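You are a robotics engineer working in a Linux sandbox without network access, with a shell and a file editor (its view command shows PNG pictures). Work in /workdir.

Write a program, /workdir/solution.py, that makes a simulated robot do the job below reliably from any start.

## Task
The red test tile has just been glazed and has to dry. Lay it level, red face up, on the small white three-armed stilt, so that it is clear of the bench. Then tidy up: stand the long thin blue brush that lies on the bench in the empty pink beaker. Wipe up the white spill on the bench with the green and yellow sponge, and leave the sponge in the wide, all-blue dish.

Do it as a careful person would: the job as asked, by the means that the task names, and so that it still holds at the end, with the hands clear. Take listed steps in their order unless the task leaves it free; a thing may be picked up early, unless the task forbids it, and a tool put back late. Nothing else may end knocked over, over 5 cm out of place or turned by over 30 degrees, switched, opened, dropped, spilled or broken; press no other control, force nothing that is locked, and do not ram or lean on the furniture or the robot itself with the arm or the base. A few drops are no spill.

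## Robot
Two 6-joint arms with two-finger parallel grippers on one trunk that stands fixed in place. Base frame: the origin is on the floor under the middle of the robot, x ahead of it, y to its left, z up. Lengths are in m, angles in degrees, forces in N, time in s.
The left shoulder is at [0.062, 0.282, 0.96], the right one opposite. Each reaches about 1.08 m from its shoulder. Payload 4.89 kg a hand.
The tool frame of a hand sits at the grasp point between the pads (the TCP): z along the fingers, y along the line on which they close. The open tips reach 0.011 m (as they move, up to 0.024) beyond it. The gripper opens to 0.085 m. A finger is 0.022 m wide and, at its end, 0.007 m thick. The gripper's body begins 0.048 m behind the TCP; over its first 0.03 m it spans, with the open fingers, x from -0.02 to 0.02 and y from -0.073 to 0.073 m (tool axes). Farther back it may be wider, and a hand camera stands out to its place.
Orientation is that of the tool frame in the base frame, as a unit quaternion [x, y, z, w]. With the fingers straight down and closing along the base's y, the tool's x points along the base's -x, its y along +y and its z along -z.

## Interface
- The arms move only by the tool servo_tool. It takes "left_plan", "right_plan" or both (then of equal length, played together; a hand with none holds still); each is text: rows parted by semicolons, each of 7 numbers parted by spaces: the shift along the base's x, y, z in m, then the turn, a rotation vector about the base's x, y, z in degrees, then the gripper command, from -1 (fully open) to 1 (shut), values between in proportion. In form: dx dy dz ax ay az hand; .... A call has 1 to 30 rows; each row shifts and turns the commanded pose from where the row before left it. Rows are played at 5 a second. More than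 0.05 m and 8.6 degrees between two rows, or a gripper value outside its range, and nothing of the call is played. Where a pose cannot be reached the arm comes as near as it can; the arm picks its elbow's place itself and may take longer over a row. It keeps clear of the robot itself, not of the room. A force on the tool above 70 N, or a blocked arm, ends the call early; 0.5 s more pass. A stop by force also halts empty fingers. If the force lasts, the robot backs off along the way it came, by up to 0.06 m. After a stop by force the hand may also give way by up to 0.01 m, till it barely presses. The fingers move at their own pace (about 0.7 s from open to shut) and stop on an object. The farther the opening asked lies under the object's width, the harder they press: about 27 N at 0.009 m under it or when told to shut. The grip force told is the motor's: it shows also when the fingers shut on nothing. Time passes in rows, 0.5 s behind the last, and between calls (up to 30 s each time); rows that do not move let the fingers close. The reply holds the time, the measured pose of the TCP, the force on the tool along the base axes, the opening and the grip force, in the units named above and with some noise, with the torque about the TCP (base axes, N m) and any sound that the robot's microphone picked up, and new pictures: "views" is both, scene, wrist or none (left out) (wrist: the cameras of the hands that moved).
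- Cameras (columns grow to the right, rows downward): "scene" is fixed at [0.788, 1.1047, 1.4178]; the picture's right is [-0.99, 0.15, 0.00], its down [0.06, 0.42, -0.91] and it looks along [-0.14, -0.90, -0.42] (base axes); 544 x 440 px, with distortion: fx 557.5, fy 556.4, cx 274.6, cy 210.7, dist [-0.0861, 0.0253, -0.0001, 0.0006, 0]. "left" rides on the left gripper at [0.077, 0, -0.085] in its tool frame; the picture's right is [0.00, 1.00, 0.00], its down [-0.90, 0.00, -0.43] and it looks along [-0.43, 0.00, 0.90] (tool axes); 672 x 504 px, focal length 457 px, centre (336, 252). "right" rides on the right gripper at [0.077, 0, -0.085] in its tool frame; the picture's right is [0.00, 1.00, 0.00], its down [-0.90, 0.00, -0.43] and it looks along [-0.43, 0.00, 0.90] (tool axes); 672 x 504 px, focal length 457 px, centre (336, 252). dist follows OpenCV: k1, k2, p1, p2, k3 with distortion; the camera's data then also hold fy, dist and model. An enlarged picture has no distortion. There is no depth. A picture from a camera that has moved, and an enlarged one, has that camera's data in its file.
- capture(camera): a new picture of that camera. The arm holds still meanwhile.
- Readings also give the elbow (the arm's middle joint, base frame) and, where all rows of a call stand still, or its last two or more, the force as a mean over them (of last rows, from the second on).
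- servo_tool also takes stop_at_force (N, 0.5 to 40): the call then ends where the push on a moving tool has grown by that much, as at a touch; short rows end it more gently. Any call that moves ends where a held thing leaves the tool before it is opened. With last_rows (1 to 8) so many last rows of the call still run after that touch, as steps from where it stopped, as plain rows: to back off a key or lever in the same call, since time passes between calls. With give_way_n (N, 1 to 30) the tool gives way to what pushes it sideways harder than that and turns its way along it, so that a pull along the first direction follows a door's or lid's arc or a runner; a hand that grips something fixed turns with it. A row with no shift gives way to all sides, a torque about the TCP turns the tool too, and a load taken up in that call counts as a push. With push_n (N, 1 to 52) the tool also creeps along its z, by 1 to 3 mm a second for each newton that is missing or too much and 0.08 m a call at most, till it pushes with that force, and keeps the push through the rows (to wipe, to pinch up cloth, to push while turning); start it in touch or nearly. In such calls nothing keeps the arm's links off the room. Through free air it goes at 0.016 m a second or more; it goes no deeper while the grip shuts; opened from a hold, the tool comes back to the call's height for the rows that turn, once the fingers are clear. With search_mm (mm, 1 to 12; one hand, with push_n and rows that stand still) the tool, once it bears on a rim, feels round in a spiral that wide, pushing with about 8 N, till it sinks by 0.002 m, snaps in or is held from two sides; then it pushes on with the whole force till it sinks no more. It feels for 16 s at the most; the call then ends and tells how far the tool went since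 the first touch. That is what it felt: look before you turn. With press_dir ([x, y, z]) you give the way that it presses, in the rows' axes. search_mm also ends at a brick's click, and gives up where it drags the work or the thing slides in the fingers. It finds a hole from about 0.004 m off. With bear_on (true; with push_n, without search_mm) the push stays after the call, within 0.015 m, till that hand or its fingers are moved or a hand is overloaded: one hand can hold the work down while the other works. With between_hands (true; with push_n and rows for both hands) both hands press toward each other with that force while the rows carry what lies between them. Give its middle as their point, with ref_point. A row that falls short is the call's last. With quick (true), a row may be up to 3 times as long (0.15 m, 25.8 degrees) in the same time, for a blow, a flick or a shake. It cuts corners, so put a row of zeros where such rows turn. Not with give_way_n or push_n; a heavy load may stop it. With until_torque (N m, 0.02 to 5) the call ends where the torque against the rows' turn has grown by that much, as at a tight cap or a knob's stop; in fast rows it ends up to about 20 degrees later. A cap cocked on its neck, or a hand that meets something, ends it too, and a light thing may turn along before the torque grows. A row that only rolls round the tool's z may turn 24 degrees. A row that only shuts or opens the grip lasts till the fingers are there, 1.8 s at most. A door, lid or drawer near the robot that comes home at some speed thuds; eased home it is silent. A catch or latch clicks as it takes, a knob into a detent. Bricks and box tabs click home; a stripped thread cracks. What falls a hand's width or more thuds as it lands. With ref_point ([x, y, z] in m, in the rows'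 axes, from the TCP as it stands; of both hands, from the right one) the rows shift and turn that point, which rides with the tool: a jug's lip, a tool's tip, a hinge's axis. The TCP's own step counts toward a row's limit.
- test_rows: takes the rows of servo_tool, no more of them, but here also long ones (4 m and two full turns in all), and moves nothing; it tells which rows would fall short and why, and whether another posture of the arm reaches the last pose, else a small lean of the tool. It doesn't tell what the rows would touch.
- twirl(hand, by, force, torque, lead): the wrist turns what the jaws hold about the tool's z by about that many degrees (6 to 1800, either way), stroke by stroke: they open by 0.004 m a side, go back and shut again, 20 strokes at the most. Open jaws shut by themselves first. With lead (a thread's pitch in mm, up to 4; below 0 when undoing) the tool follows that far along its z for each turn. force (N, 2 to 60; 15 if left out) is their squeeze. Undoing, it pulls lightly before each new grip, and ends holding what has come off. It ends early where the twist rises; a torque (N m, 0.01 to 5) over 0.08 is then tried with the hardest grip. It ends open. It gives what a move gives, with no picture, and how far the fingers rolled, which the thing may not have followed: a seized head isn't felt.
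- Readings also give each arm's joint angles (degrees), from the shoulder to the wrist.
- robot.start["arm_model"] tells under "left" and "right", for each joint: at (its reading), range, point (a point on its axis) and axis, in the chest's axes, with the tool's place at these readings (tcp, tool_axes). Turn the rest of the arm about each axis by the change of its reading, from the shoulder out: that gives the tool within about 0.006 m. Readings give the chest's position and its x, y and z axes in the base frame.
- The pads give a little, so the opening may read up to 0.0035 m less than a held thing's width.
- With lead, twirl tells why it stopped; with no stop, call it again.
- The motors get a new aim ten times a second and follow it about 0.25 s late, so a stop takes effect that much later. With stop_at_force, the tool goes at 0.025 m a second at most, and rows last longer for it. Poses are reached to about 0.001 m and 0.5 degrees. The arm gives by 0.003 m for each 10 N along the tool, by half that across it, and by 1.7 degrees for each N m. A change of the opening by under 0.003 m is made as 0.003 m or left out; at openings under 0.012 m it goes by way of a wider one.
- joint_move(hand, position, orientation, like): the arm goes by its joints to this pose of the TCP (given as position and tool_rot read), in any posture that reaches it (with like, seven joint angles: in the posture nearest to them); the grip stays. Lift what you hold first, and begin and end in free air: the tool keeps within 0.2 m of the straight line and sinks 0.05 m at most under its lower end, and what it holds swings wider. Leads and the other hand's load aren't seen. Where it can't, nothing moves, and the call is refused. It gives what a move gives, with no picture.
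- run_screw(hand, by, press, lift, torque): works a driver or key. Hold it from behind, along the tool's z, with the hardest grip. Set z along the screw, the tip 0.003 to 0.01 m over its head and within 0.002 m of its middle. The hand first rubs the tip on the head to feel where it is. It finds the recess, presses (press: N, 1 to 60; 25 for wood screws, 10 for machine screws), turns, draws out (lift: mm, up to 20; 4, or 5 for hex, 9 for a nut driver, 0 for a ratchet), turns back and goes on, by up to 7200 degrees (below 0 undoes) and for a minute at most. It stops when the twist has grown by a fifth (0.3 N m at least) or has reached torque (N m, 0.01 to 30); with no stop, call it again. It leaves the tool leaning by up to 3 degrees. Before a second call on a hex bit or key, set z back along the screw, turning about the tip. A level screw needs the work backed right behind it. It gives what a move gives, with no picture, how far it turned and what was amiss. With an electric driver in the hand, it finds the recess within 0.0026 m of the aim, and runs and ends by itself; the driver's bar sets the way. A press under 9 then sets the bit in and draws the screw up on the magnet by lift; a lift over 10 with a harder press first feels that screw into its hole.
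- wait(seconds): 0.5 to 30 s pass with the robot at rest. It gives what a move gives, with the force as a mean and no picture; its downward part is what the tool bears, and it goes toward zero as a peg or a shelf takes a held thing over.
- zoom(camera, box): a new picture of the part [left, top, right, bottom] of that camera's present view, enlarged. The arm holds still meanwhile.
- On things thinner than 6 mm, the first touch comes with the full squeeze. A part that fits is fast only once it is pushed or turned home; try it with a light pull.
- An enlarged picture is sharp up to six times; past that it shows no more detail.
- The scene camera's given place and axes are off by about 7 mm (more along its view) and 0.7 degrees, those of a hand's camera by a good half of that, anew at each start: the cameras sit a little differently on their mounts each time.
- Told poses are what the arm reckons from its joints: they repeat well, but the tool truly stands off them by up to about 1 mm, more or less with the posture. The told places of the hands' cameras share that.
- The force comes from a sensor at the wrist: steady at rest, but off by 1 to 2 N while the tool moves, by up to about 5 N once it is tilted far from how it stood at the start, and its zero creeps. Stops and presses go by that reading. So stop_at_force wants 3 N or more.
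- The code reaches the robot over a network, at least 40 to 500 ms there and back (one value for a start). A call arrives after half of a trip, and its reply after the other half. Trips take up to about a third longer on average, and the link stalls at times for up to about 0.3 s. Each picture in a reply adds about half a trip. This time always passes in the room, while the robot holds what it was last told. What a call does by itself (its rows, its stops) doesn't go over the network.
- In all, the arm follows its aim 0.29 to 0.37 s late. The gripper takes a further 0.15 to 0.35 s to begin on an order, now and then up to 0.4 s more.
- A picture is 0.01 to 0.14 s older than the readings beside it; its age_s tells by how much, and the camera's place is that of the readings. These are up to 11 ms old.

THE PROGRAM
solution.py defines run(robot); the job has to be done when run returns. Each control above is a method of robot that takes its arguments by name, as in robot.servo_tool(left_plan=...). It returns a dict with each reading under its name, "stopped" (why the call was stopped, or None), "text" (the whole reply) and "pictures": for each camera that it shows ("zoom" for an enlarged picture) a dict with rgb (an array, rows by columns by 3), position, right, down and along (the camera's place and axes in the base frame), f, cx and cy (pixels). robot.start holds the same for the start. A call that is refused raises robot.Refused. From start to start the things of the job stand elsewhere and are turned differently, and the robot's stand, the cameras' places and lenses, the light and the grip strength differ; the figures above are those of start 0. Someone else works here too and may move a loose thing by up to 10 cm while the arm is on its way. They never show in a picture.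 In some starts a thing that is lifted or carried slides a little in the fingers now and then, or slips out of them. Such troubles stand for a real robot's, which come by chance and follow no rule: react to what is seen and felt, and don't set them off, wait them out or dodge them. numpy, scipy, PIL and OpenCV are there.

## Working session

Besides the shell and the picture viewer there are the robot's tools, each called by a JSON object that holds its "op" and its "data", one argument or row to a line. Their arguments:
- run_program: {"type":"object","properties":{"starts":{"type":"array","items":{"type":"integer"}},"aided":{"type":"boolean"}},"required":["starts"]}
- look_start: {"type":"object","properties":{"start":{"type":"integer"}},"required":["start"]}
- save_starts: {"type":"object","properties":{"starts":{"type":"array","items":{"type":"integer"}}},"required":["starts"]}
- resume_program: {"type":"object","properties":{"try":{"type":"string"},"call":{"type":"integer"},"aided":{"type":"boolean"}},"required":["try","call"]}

Start 0 reads:
clock: 0.0
left_position: [0.4788, 0.291, 1.2424]
left_tool_rot: [0.0, 1.0, 0.0, -0.001]
left_contact_force: [0.0, 0.0, 0.0]
left_wrist_torque: [0.0, 0.0, 0.0]
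left_grip_width: 0.085
left_finger_force: 0.1
left_joint angles: [-0.7, -8.2, 0.0, 82.8, 74.6, 90.0, -0.7]
left_elbow: [-0.0001, 0.412, 1.3811]
right_position: [0.3725, -0.1096, 1.256]
right_tool_rot: [0.0, 1.0, 0.0, -0.002]
right_contact_force: [0.0, 0.0, 0.0]
right_wrist_torque: [0.0, 0.0, 0.0]
right_grip_width: 0.085
right_finger_force: 0.2
right_joint angles: [27.1, -7.3, 0.0, 80.0, 72.5, 90.0, 27.1]
right_elbow: [0.0091, -0.438, 1.382]
chest position: [-0.0001, 0.0, 0.9599]
chest axes: [[1.0, 0.0, 0.0], [0.0, 1.0, 0.0], [0.0, 0.0, 1.0]]
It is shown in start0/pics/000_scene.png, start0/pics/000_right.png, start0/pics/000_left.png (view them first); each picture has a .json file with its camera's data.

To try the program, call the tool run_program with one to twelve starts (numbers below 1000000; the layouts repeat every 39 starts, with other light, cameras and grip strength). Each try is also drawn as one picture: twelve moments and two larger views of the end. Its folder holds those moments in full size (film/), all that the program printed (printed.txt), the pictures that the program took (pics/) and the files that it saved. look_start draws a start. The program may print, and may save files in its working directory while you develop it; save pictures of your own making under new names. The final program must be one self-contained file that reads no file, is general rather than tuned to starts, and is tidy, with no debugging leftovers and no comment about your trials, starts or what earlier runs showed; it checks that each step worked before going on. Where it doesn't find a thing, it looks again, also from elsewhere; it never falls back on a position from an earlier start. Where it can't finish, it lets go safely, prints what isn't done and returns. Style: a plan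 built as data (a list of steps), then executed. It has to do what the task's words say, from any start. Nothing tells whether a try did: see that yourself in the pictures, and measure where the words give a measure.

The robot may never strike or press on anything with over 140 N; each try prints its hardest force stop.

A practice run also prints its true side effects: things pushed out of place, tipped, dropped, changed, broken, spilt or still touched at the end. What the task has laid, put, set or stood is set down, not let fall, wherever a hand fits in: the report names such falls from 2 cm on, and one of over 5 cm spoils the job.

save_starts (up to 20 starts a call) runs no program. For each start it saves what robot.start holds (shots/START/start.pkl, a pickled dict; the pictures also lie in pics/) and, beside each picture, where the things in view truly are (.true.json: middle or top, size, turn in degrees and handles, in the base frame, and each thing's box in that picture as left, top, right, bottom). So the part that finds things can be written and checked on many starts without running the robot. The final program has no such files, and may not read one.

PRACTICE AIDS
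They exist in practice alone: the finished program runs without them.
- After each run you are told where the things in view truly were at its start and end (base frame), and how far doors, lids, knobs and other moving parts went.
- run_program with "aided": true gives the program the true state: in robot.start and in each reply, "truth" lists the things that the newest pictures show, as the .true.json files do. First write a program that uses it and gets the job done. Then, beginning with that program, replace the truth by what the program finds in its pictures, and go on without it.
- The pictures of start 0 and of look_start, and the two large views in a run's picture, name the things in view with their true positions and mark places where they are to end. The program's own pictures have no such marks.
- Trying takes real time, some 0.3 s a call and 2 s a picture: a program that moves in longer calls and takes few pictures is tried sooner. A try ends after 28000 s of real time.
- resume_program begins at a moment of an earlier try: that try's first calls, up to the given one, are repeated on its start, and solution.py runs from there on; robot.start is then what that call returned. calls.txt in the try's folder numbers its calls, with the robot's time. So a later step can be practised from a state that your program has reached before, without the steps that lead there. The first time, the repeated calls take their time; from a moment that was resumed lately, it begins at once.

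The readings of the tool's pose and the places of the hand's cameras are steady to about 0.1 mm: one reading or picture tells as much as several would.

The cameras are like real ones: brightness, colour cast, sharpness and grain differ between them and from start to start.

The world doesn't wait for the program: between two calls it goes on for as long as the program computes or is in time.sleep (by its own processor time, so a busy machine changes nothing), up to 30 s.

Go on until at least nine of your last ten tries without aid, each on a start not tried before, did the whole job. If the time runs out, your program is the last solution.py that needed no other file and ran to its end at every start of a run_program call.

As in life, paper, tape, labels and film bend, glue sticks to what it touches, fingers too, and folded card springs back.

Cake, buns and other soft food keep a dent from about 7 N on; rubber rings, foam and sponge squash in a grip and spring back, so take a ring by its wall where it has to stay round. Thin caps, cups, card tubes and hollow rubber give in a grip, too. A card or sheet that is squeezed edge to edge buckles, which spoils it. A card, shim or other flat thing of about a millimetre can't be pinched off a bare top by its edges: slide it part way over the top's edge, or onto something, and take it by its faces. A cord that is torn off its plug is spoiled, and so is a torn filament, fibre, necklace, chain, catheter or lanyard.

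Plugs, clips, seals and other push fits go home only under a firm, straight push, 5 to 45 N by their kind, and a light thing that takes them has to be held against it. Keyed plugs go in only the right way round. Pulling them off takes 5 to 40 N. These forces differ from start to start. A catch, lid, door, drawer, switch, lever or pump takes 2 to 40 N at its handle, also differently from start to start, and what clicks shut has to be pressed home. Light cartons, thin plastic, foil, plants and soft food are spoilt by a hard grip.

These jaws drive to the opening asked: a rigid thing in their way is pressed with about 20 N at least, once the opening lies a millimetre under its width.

```bash
cd /workdir; ls -la . start0 start0/pics; cat start0/pics/*.json; nproc; free -g; python3 -V; pip list 2>/dev/null
```

```text
.:
total 16
drwxr-xr-x  4 agent agent 4096 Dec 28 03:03 .
drwxr-xr-x 22 root  root  4096 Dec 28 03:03 ..
drwxr-xr-x  2 agent agent 4096 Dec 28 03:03 pics
drwxr-xr-x  3 agent agent 4096 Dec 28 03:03 start0

start0:
total 12
drwxr-xr-x 3 agent agent 4096 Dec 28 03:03 .
drwxr-xr-x 4 agent agent 4096 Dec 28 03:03 ..
drwxr-xr-x 2 agent agent 4096 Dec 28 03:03 pics

start0/pics:
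total 1148
drwxr-xr-x 2 agent agent   4096 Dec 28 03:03 .
drwxr-xr-x 3 agent agent   4096 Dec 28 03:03 ..
-rw-r--r-- 1 agent agent    194 Jan  1  1970 000_left.json
-rw-r--r-- 1 agent agent 406877 Jan  1  1970 000_left.png
-rw-r--r-- 1 agent agent    197 Jan  1  1970 000_right.json
-rw-r--r-- 1 agent agent 372076 Jan  1  1970 000_right.png
-rw-r--r-- 1 agent agent    273 Jan  1  1970 000_scene.json
-rw-r--r-- 1 agent agent 368646 Jan  1  1970 000_scene.png
{"position": [0.4019, 0.2914, 1.3271], "right": [0.0009, 1.0, -0.0], "down": [0.9032, -0.0008, 0.4294], "along": [0.4294, -0.0004, -0.9032], "f": 457.3, "cx": 336.0, "cy": 252.0, "age_s": 0.018}{"position": [0.2962, -0.1085, 1.3412], "right": [0.001, 1.0, -0.0008], "down": [0.9037, -0.0006, 0.4281], "along": [0.4281, -0.0011, -0.9037], "f": 457.3, "cx": 336.0, "cy": 252.0, "age_s": 0.034}{"position": [0.788, 1.1047, 1.4178], "right": [-0.9882, 0.1529, 0.0], "down": [0.0648, 0.419, -0.9057], "along": [-0.1385, -0.895, -0.424], "f": 557.5, "cx": 274.6, "cy": 210.7, "fy": 556.4, "dist": [-0.0861, 0.0253, -0.0001, 0.0006, 0], "model": "radial", "age_s": 0.039}2
               total        used        free      shared  buff/cache   available
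Mem:               3           0           3           0           0           3
Swap:              0           0           0
Python 3.13.15
```

View /workdir/start0/pics/000_scene.png

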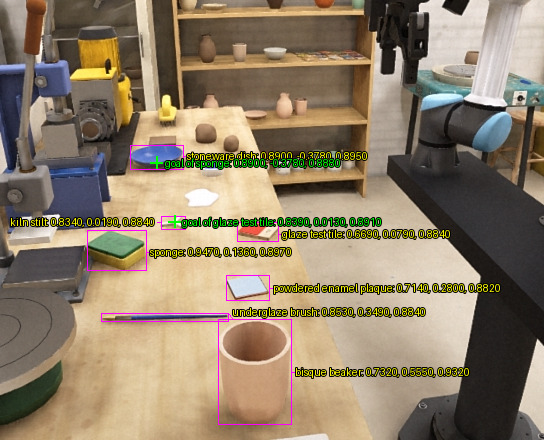

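View /workdir/start0/pics/000_right.png

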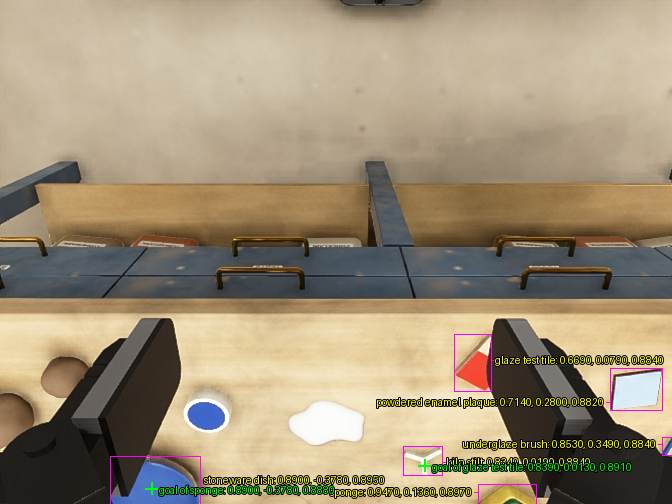

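View /workdir/start0/pics/000_left.png

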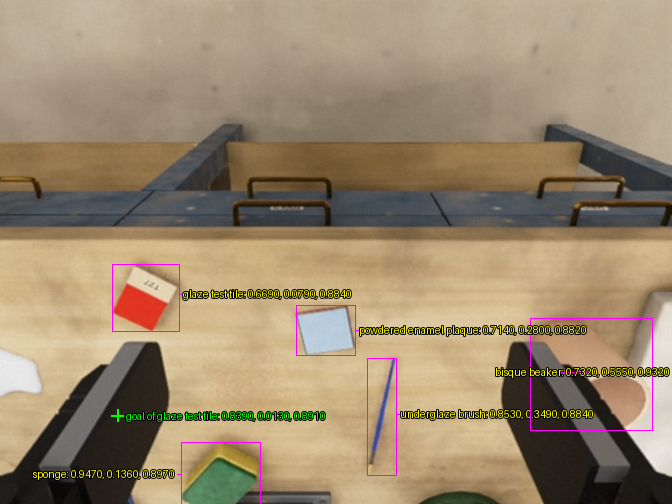

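{"op": "save_starts", "data": {
  "starts": [0,1,2,3,4,5,6,7,8,9,10,11,12,13,14,15,16,17,18,19]
}}

```text
shots/0: start.pkl, pics/000_scene.true.json, pics/000_right.true.json, pics/000_left.true.json
shots/1: start.pkl, pics/000_scene.true.json, pics/000_right.true.json, pics/000_left.true.json
shots/2: start.pkl, pics/000_scene.true.json, pics/000_right.true.json, pics/000_left.true.json
shots/3: start.pkl, pics/000_scene.true.json, pics/000_right.true.json, pics/000_left.true.json
shots/4: start.pkl, pics/000_scene.true.json, pics/000_right.true.json, pics/000_left.true.json
shots/5: start.pkl, pics/000_scene.true.json, pics/000_right.true.json, pics/000_left.true.json
shots/6: start.pkl, pics/000_scene.true.json, pics/000_right.true.json, pics/000_left.true.json
shots/7: start.pkl, pics/000_scene.true.json, pics/000_right.true.json, pics/000_left.true.json
shots/8: start.pkl, pics/000_scene.true.json, pics/000_right.true.json, pics/000_left.true.json
shots/9: start.pkl, pics/000_scene.true.json, pics/000_right.true.json, pics/000_left.true.json
shots/10: start.pkl, pics/000_scene.true.json, pics/000_right.true.json, pics/000_left.true.json
shots/11: start.pkl, pics/000_scene.true.json, pics/000_right.true.json, pics/000_left.true.json
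shots/12: start.pkl, pics/000_scene.true.json, pics/000_right.true.json, pics/000_left.true.json
shots/13: start.pkl, pics/000_scene.true.json, pics/000_right.true.json, pics/000_left.true.json
shots/14: start.pkl, pics/000_scene.true.json, pics/000_right.true.json, pics/000_left.true.json
shots/15: start.pkl, pics/000_scene.true.json, pics/000_right.true.json, pics/000_left.true.json
shots/16: start.pkl, pics/000_scene.true.json, pics/000_right.true.json, pics/000_left.true.json
shots/17: start.pkl, pics/000_scene.true.json, pics/000_right.true.json, pics/000_left.true.json
shots/18: start.pkl, pics/000_scene.true.json, pics/000_right.true.json, pics/000_left.true.json
shots/19: start.pkl, pics/000_scene.true.json, pics/000_right.true.json, pics/000_left.true.json
```

{"op": "look_start", "data": {
  "start": 1
}}

```text
clock: 0.0
left_position: [0.4343, 0.1913, 1.2454]
left_tool_rot: [-0.001, 1.0, 0.0, 0.0]
left_contact_force: [0.0, 0.0, 0.0]
left_wrist_torque: [0.0, 0.0, 0.0]
left_grip_width: 0.0852
left_finger_force: 0.1
left_joint angles: [13.7, -8.1, 0.0, 82.3, 74.2, 90.0, 13.7]
left_elbow: [-0.0002, 0.4271, 1.381]
right_position: [0.4439, -0.1686, 1.2288]
right_tool_rot: [0.0, 1.0, 0.0, 0.001]
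right_contact_force: [0.0, 0.0, 0.0]
right_wrist_torque: [0.0, 0.0, 0.0]
right_grip_width: 0.0852
right_finger_force: 0.0
right_joint angles: [16.3, -5.9, 0.0, 82.9, 77.1, 90.0, 16.3]
right_elbow: [0.016, -0.4251, 1.3828]
chest position: [0.0, 0.0001, 0.9601]
chest axes: [[1.0, 0.0, 0.0], [0.0, 1.0, 0.0], [0.0, 0.0, 1.0]]
pictures: runs/002_start1/pics/000_scene.png, runs/002_start1/pics/000_right.png, runs/002_start1/pics/000_left.png
```

{"op": "save_starts", "data": {
  "starts": [20,21,22,23,24,25,26,27,28,29,30,31,32,33,34,35,36,37,38]
}}

```text
shots/20: start.pkl, pics/000_scene.true.json, pics/000_right.true.json, pics/000_left.true.json
shots/21: start.pkl, pics/000_scene.true.json, pics/000_right.true.json, pics/000_left.true.json
shots/22: start.pkl, pics/000_scene.true.json, pics/000_right.true.json, pics/000_left.true.json
shots/23: start.pkl, pics/000_scene.true.json, pics/000_right.true.json, pics/000_left.true.json
shots/24: start.pkl, pics/000_scene.true.json, pics/000_right.true.json, pics/000_left.true.json
shots/25: start.pkl, pics/000_scene.true.json, pics/000_right.true.json, pics/000_left.true.json
shots/26: start.pkl, pics/000_scene.true.json, pics/000_right.true.json, pics/000_left.true.json
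shots/27: start.pkl, pics/000_scene.true.json, pics/000_right.true.json, pics/000_left.true.json
shots/28: start.pkl, pics/000_scene.true.json, pics/000_right.true.json, pics/000_left.true.json
shots/29: start.pkl, pics/000_scene.true.json, pics/000_right.true.json, pics/000_left.true.json
shots/30: start.pkl, pics/000_scene.true.json, pics/000_right.true.json, pics/000_left.true.json
shots/31: start.pkl, pics/000_scene.true.json, pics/000_right.true.json, pics/000_left.true.json
shots/32: start.pkl, pics/000_scene.true.json, pics/000_right.true.json, pics/000_left.true.json
shots/33: start.pkl, pics/000_scene.true.json, pics/000_right.true.json, pics/000_left.true.json
shots/34: start.pkl, pics/000_scene.true.json, pics/000_right.true.json, pics/000_left.true.json
shots/35: start.pkl, pics/000_scene.true.json, pics/000_right.true.json, pics/000_left.true.json
shots/36: start.pkl, pics/000_scene.true.json, pics/000_right.true.json, pics/000_left.true.json
shots/37: start.pkl, pics/000_scene.true.json, pics/000_right.true.json, pics/000_left.true.json
shots/38: start.pkl, pics/000_scene.true.json, pics/000_right.true.json, pics/000_left.true.json
```

```bash
cd /workdir; cat shots/0/pics/000_scene.true.json; echo; cat shots/0/pics/000_left.true.json; echo; python3 -c "
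import pickle
s=pickle.load(open('shots/0/start.pkl','rb'))
for k,v in s.items():
    if k=='pictures':
        for c,p in v.items(): print(c,{a:(b if a!='rgb' else b.shape) for a,b in p.items()})
    else: print(k,':',v)
"; python3 -c "import cv2,scipy,numpy,PIL;print(cv2.__version__,scipy.__version__,numpy.__version__,PIL.__version__)"; python3 -c "import matplotlib"
```

```text
{"time_s": 0.0, "things": [{"name": "glaze test tile", "centre": [0.669, 0.079, 0.884], "size": [0.05, 0.07, 0.009], "yaw": -122.0, "tilt": 0, "foot_top_z": [0.88, 0.889], "box": [237, 222, 278, 241]}, {"name": "kiln stilt", "centre": [0.834, 0.019, 0.884], "size": [0.045, 0.052, 0.008], "yaw": 128.0, "tilt": 0, "foot_top_z": [0.88, 0.888], "box": [161, 216, 185, 229]}, {"name": "underglaze brush", "centre": [0.853, 0.349, 0.884], "size": [0.2, 0.007, 0.007], "yaw": -7.0, "tilt": 0, "foot_top_z": [0.88, 0.887], "box": [101, 313, 228, 321]}, {"name": "bisque beaker", "centre": [0.732, 0.555, 0.932], "size": [0.087, 0.087, 0.104], "yaw": -137.0, "tilt": 0, "foot_top_z": [0.88, 0.984], "box": [218, 319, 291, 424]}, {"name": "sponge", "centre": [0.947, 0.136, 0.897], "corners": [[1.001, 0.132, 0.909], [0.93, 0.187, 0.909], [0.893, 0.14, 0.884], [0.964, 0.085, 0.884]], "top_z": 0.913, "box": [87, 230, 146, 270]}, {"name": "stoneware dish", "centre": [0.89, -0.378, 0.895], "size": [0.144, 0.144, 0.03], "yaw": -172.0, "tilt": 0, "foot_top_z": [0.88, 0.91], "box": [130, 145, 183, 169]}, {"name": "powdered enamel plaque", "centre": [0.714, 0.28, 0.882], "size": [0.06, 0.06, 0.004], "yaw": -80.0, "tilt": 0, "foot_top_z": [0.88, 0.884], "box": [226, 275, 269, 300]}]}
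{"time_s": 0.0, "things": [{"name": "glaze test tile", "centre": [0.669, 0.079, 0.884], "size": [0.05, 0.07, 0.009], "yaw": -122.0, "tilt": 0, "foot_top_z": [0.88, 0.889], "box": [112, 264, 179, 331]}, {"name": "kiln stilt", "centre": [0.834, 0.019, 0.884], "size": [0.045, 0.052, 0.008], "yaw": 128.0, "tilt": 0, "foot_top_z": [0.88, 0.888]}, {"name": "underglaze brush", "centre": [0.853, 0.349, 0.884], "size": [0.2, 0.007, 0.007], "yaw": -7.0, "tilt": 0, "foot_top_z": [0.88, 0.887], "box": [367, 358, 396, 475]}, {"name": "bisque beaker", "centre": [0.732, 0.555, 0.932], "size": [0.087, 0.087, 0.104], "yaw": -137.0, "tilt": 0, "foot_top_z": [0.88, 0.984], "box": [530, 318, 652, 430]}, {"name": "sponge", "centre": [0.947, 0.136, 0.897], "corners": [[1.001, 0.132, 0.909], [0.93, 0.187, 0.909], [0.893, 0.14, 0.884], [0.964, 0.085, 0.884]], "top_z": 0.913, "box": [181, 442, 260, 504]}, {"name": "stoneware dish", "centre": [0.89, -0.378, 0.895], "size": [0.144, 0.144, 0.03], "yaw": -172.0, "tilt": 0, "foot_top_z": [0.88, 0.91]}, {"name": "powdered enamel plaque", "centre": [0.714, 0.28, 0.882], "size": [0.06, 0.06, 0.004], "yaw": -80.0, "tilt": 0, "foot_top_z": [0.88, 0.884], "box": [296, 305, 355, 355]}]}
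stopped : None
text : clock: 0.0
left_position: [0.4788, 0.291, 1.2424]
left_tool_rot: [0.0, 1.0, 0.0, -0.001]
left_contact_force: [0.0, 0.0, 0.0]
left_wrist_torque: [0.0, 0.0, 0.0]
left_grip_width: 0.085
left_finger_force: 0.1
left_joint angles: [-0.7, -8.2, 0.0, 82.8, 74.6, 90.0, -0.7]
left_elbow: [-0.0001, 0.412, 1.3811]
right_position: [0.3725, -0.1096, 1.256]
right_tool_rot: [0.0, 1.0, 0.0, -0.002]
right_contact_force: [0.0, 0.0, 0.0]
right_wrist_torque: [0.0, 0.0, 0.0]
right_grip_width: 0.085
right_finger_force: 0.2
right_joint angles: [27.1, -7.3, 0.0, 80.0, 72.5, 90.0, 27.1]
right_elbow: [0.0091, -0.438, 1.382]
chest position: [-0.0001, 0.0, 0.9599]
chest axes: [[1.0, 0.0, 0.0], [0.0, 1.0, 0.0], [0.0, 0.0, 1.0]]
clock : 0.0
left_position : [0.4788, 0.291, 1.2424]
left_tool_rot : [0.0, 1.0, 0.0, -0.001]
left_contact_force : [0.0, 0.0, 0.0]
left_wrist_torque : [0.0, 0.0, 0.0]
left_grip_width : 0.085
left_finger_force : 0.1
left_joint angles : [-0.7, -8.2, 0.0, 82.8, 74.6, 90.0, -0.7]
left_elbow : [-0.0001, 0.412, 1.3811]
right_position : [0.3725, -0.1096, 1.256]
right_tool_rot : [0.0, 1.0, 0.0, -0.002]
right_contact_force : [0.0, 0.0, 0.0]
right_wrist_torque : [0.0, 0.0, 0.0]
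right_grip_width : 0.085
right_finger_force : 0.2
right_joint angles : [27.1, -7.3, 0.0, 80.0, 72.5, 90.0, 27.1]
right_elbow : [0.0091, -0.438, 1.382]
chest position : [-0.0001, 0.0, 0.9599]
chest axes : [[1.0, 0.0, 0.0], [0.0, 1.0, 0.0], [0.0, 0.0, 1.0]]
scene {'position': array([0.788 , 1.1047, 1.4178]), 'right': array([-0.9882,  0.1529,  0.    ]), 'down': array([ 0.0648,  0.419 , -0.9057]), 'along': array([-0.1385, -0.895 , -0.424 ]), 'f': 557.5, 'cx': 274.6, 'cy': 210.7, 'fy': 556.4, 'dist': array([-0.0861,  0.0253, -0.0001,  0.0006,  0.    ]), 'model': 'radial', 'age_s': 0.039, 'rgb': (440, 544, 3)}
right {'position': array([ 0.2962, -0.1085,  1.3412]), 'right': array([ 1.e-03,  1.e+00, -8.e-04]), 'down': array([ 9.037e-01, -6.000e-04,  4.281e-01]), 'along': array([ 0.4281, -0.0011, -0.9037]), 'f': 457.3, 'cx': 336.0, 'cy': 252.0, 'age_s': 0.034, 'rgb': (504, 672, 3)}
left {'position': array([0.4019, 0.2914, 1.3271]), 'right': array([ 9.e-04,  1.e+00, -0.e+00]), 'down': array([ 9.032e-01, -8.000e-04,  4.294e-01]), 'along': array([ 4.294e-01, -4.000e-04, -9.032e-01]), 'f': 457.3, 'cx': 336.0, 'cy': 252.0, 'age_s': 0.018, 'rgb': (504, 672, 3)}
arm_model : {'left': {'at': [-0.67, -8.17, 0.0, 82.82, 74.57, 90.01, -0.69], 'range': [[-170.0, 170.0], [-95.0, 112.0], [0.0, 0.0], [2.0, 164.0], [-66.0, 273.0], [-170.0, 170.0], [-175.0, 175.0]], 'point': [[0.06, 0.42, 0.0], [0.0616, 0.282, 0.0], [0.0616, 0.282, 0.0], [-0.0003, 0.4123, 0.4207], [0.3777, 0.4167, 0.5244], [0.3791, 0.2897, 0.5244], [0.479, 0.2909, 0.4243]], 'axis': [[0.0, 0.0, -1.0], [-0.0116, 0.9999, 0.0], [0.0, 0.0, 0.0], [-0.0116, 0.9999, 0.0], [0.0116, -0.9999, 0.0], [0.9999, 0.0116, -0.0013], [0.0013, -0.0001, 1.0]], 'slides': [False, False, False, False, False, False, False], 'tcp': [0.4788, 0.2909, 0.2823],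 'tool_axes': [[-1.0, 0.0005, 0.0013], [0.0005, 1.0, 0.0001], [-0.0013, 0.0001, -1.0]]}, 'right': {'at': [27.05, -7.3, 0.0, 79.96, 72.49, 89.96, 27.08], 'range': [[-170.0, 170.0], [-95.0, 112.0], [0.0, 0.0], [2.0, 164.0], [-66.0, 273.0], [-170.0, 170.0], [-175.0, 175.0]], 'point': [[0.06, -0.42, 0.0], [-0.0028, -0.2971, 0.0], [-0.0028, -0.2971, 0.0], [0.0087, -0.4383, 0.4216], [0.3419, -0.2681, 0.5384], [0.2842, -0.155, 0.5384], [0.373, -0.1096, 0.4381]], 'axis': [[0.0, 0.0, 1.0], [-0.4548, 0.8906, 0.0], [0.0, 0.0, 0.0], [-0.4548, 0.8906, 0.0], [0.4548, -0.8906, 0.0], [-0.8906, -0.4548, 0.0029], [-0.0029, -0.0007, -1.0]], 'slides': [False, False, False, False, False, False, False], 'tcp': [0.3725, -0.1097, 0.2961], 'tool_axes': [[-1.0, 0.0005, 0.0029], [0.0005, 1.0, -0.0007], [-0.0029, -0.0007, -1.0]]}}
4.12.0 1.16.1 2.3.5 12.3.0Traceback (most recent call last):
  File "<string>", line 1, in <module>
    import matplotlib
ModuleNotFoundError: No module named 'matplotlib'
```

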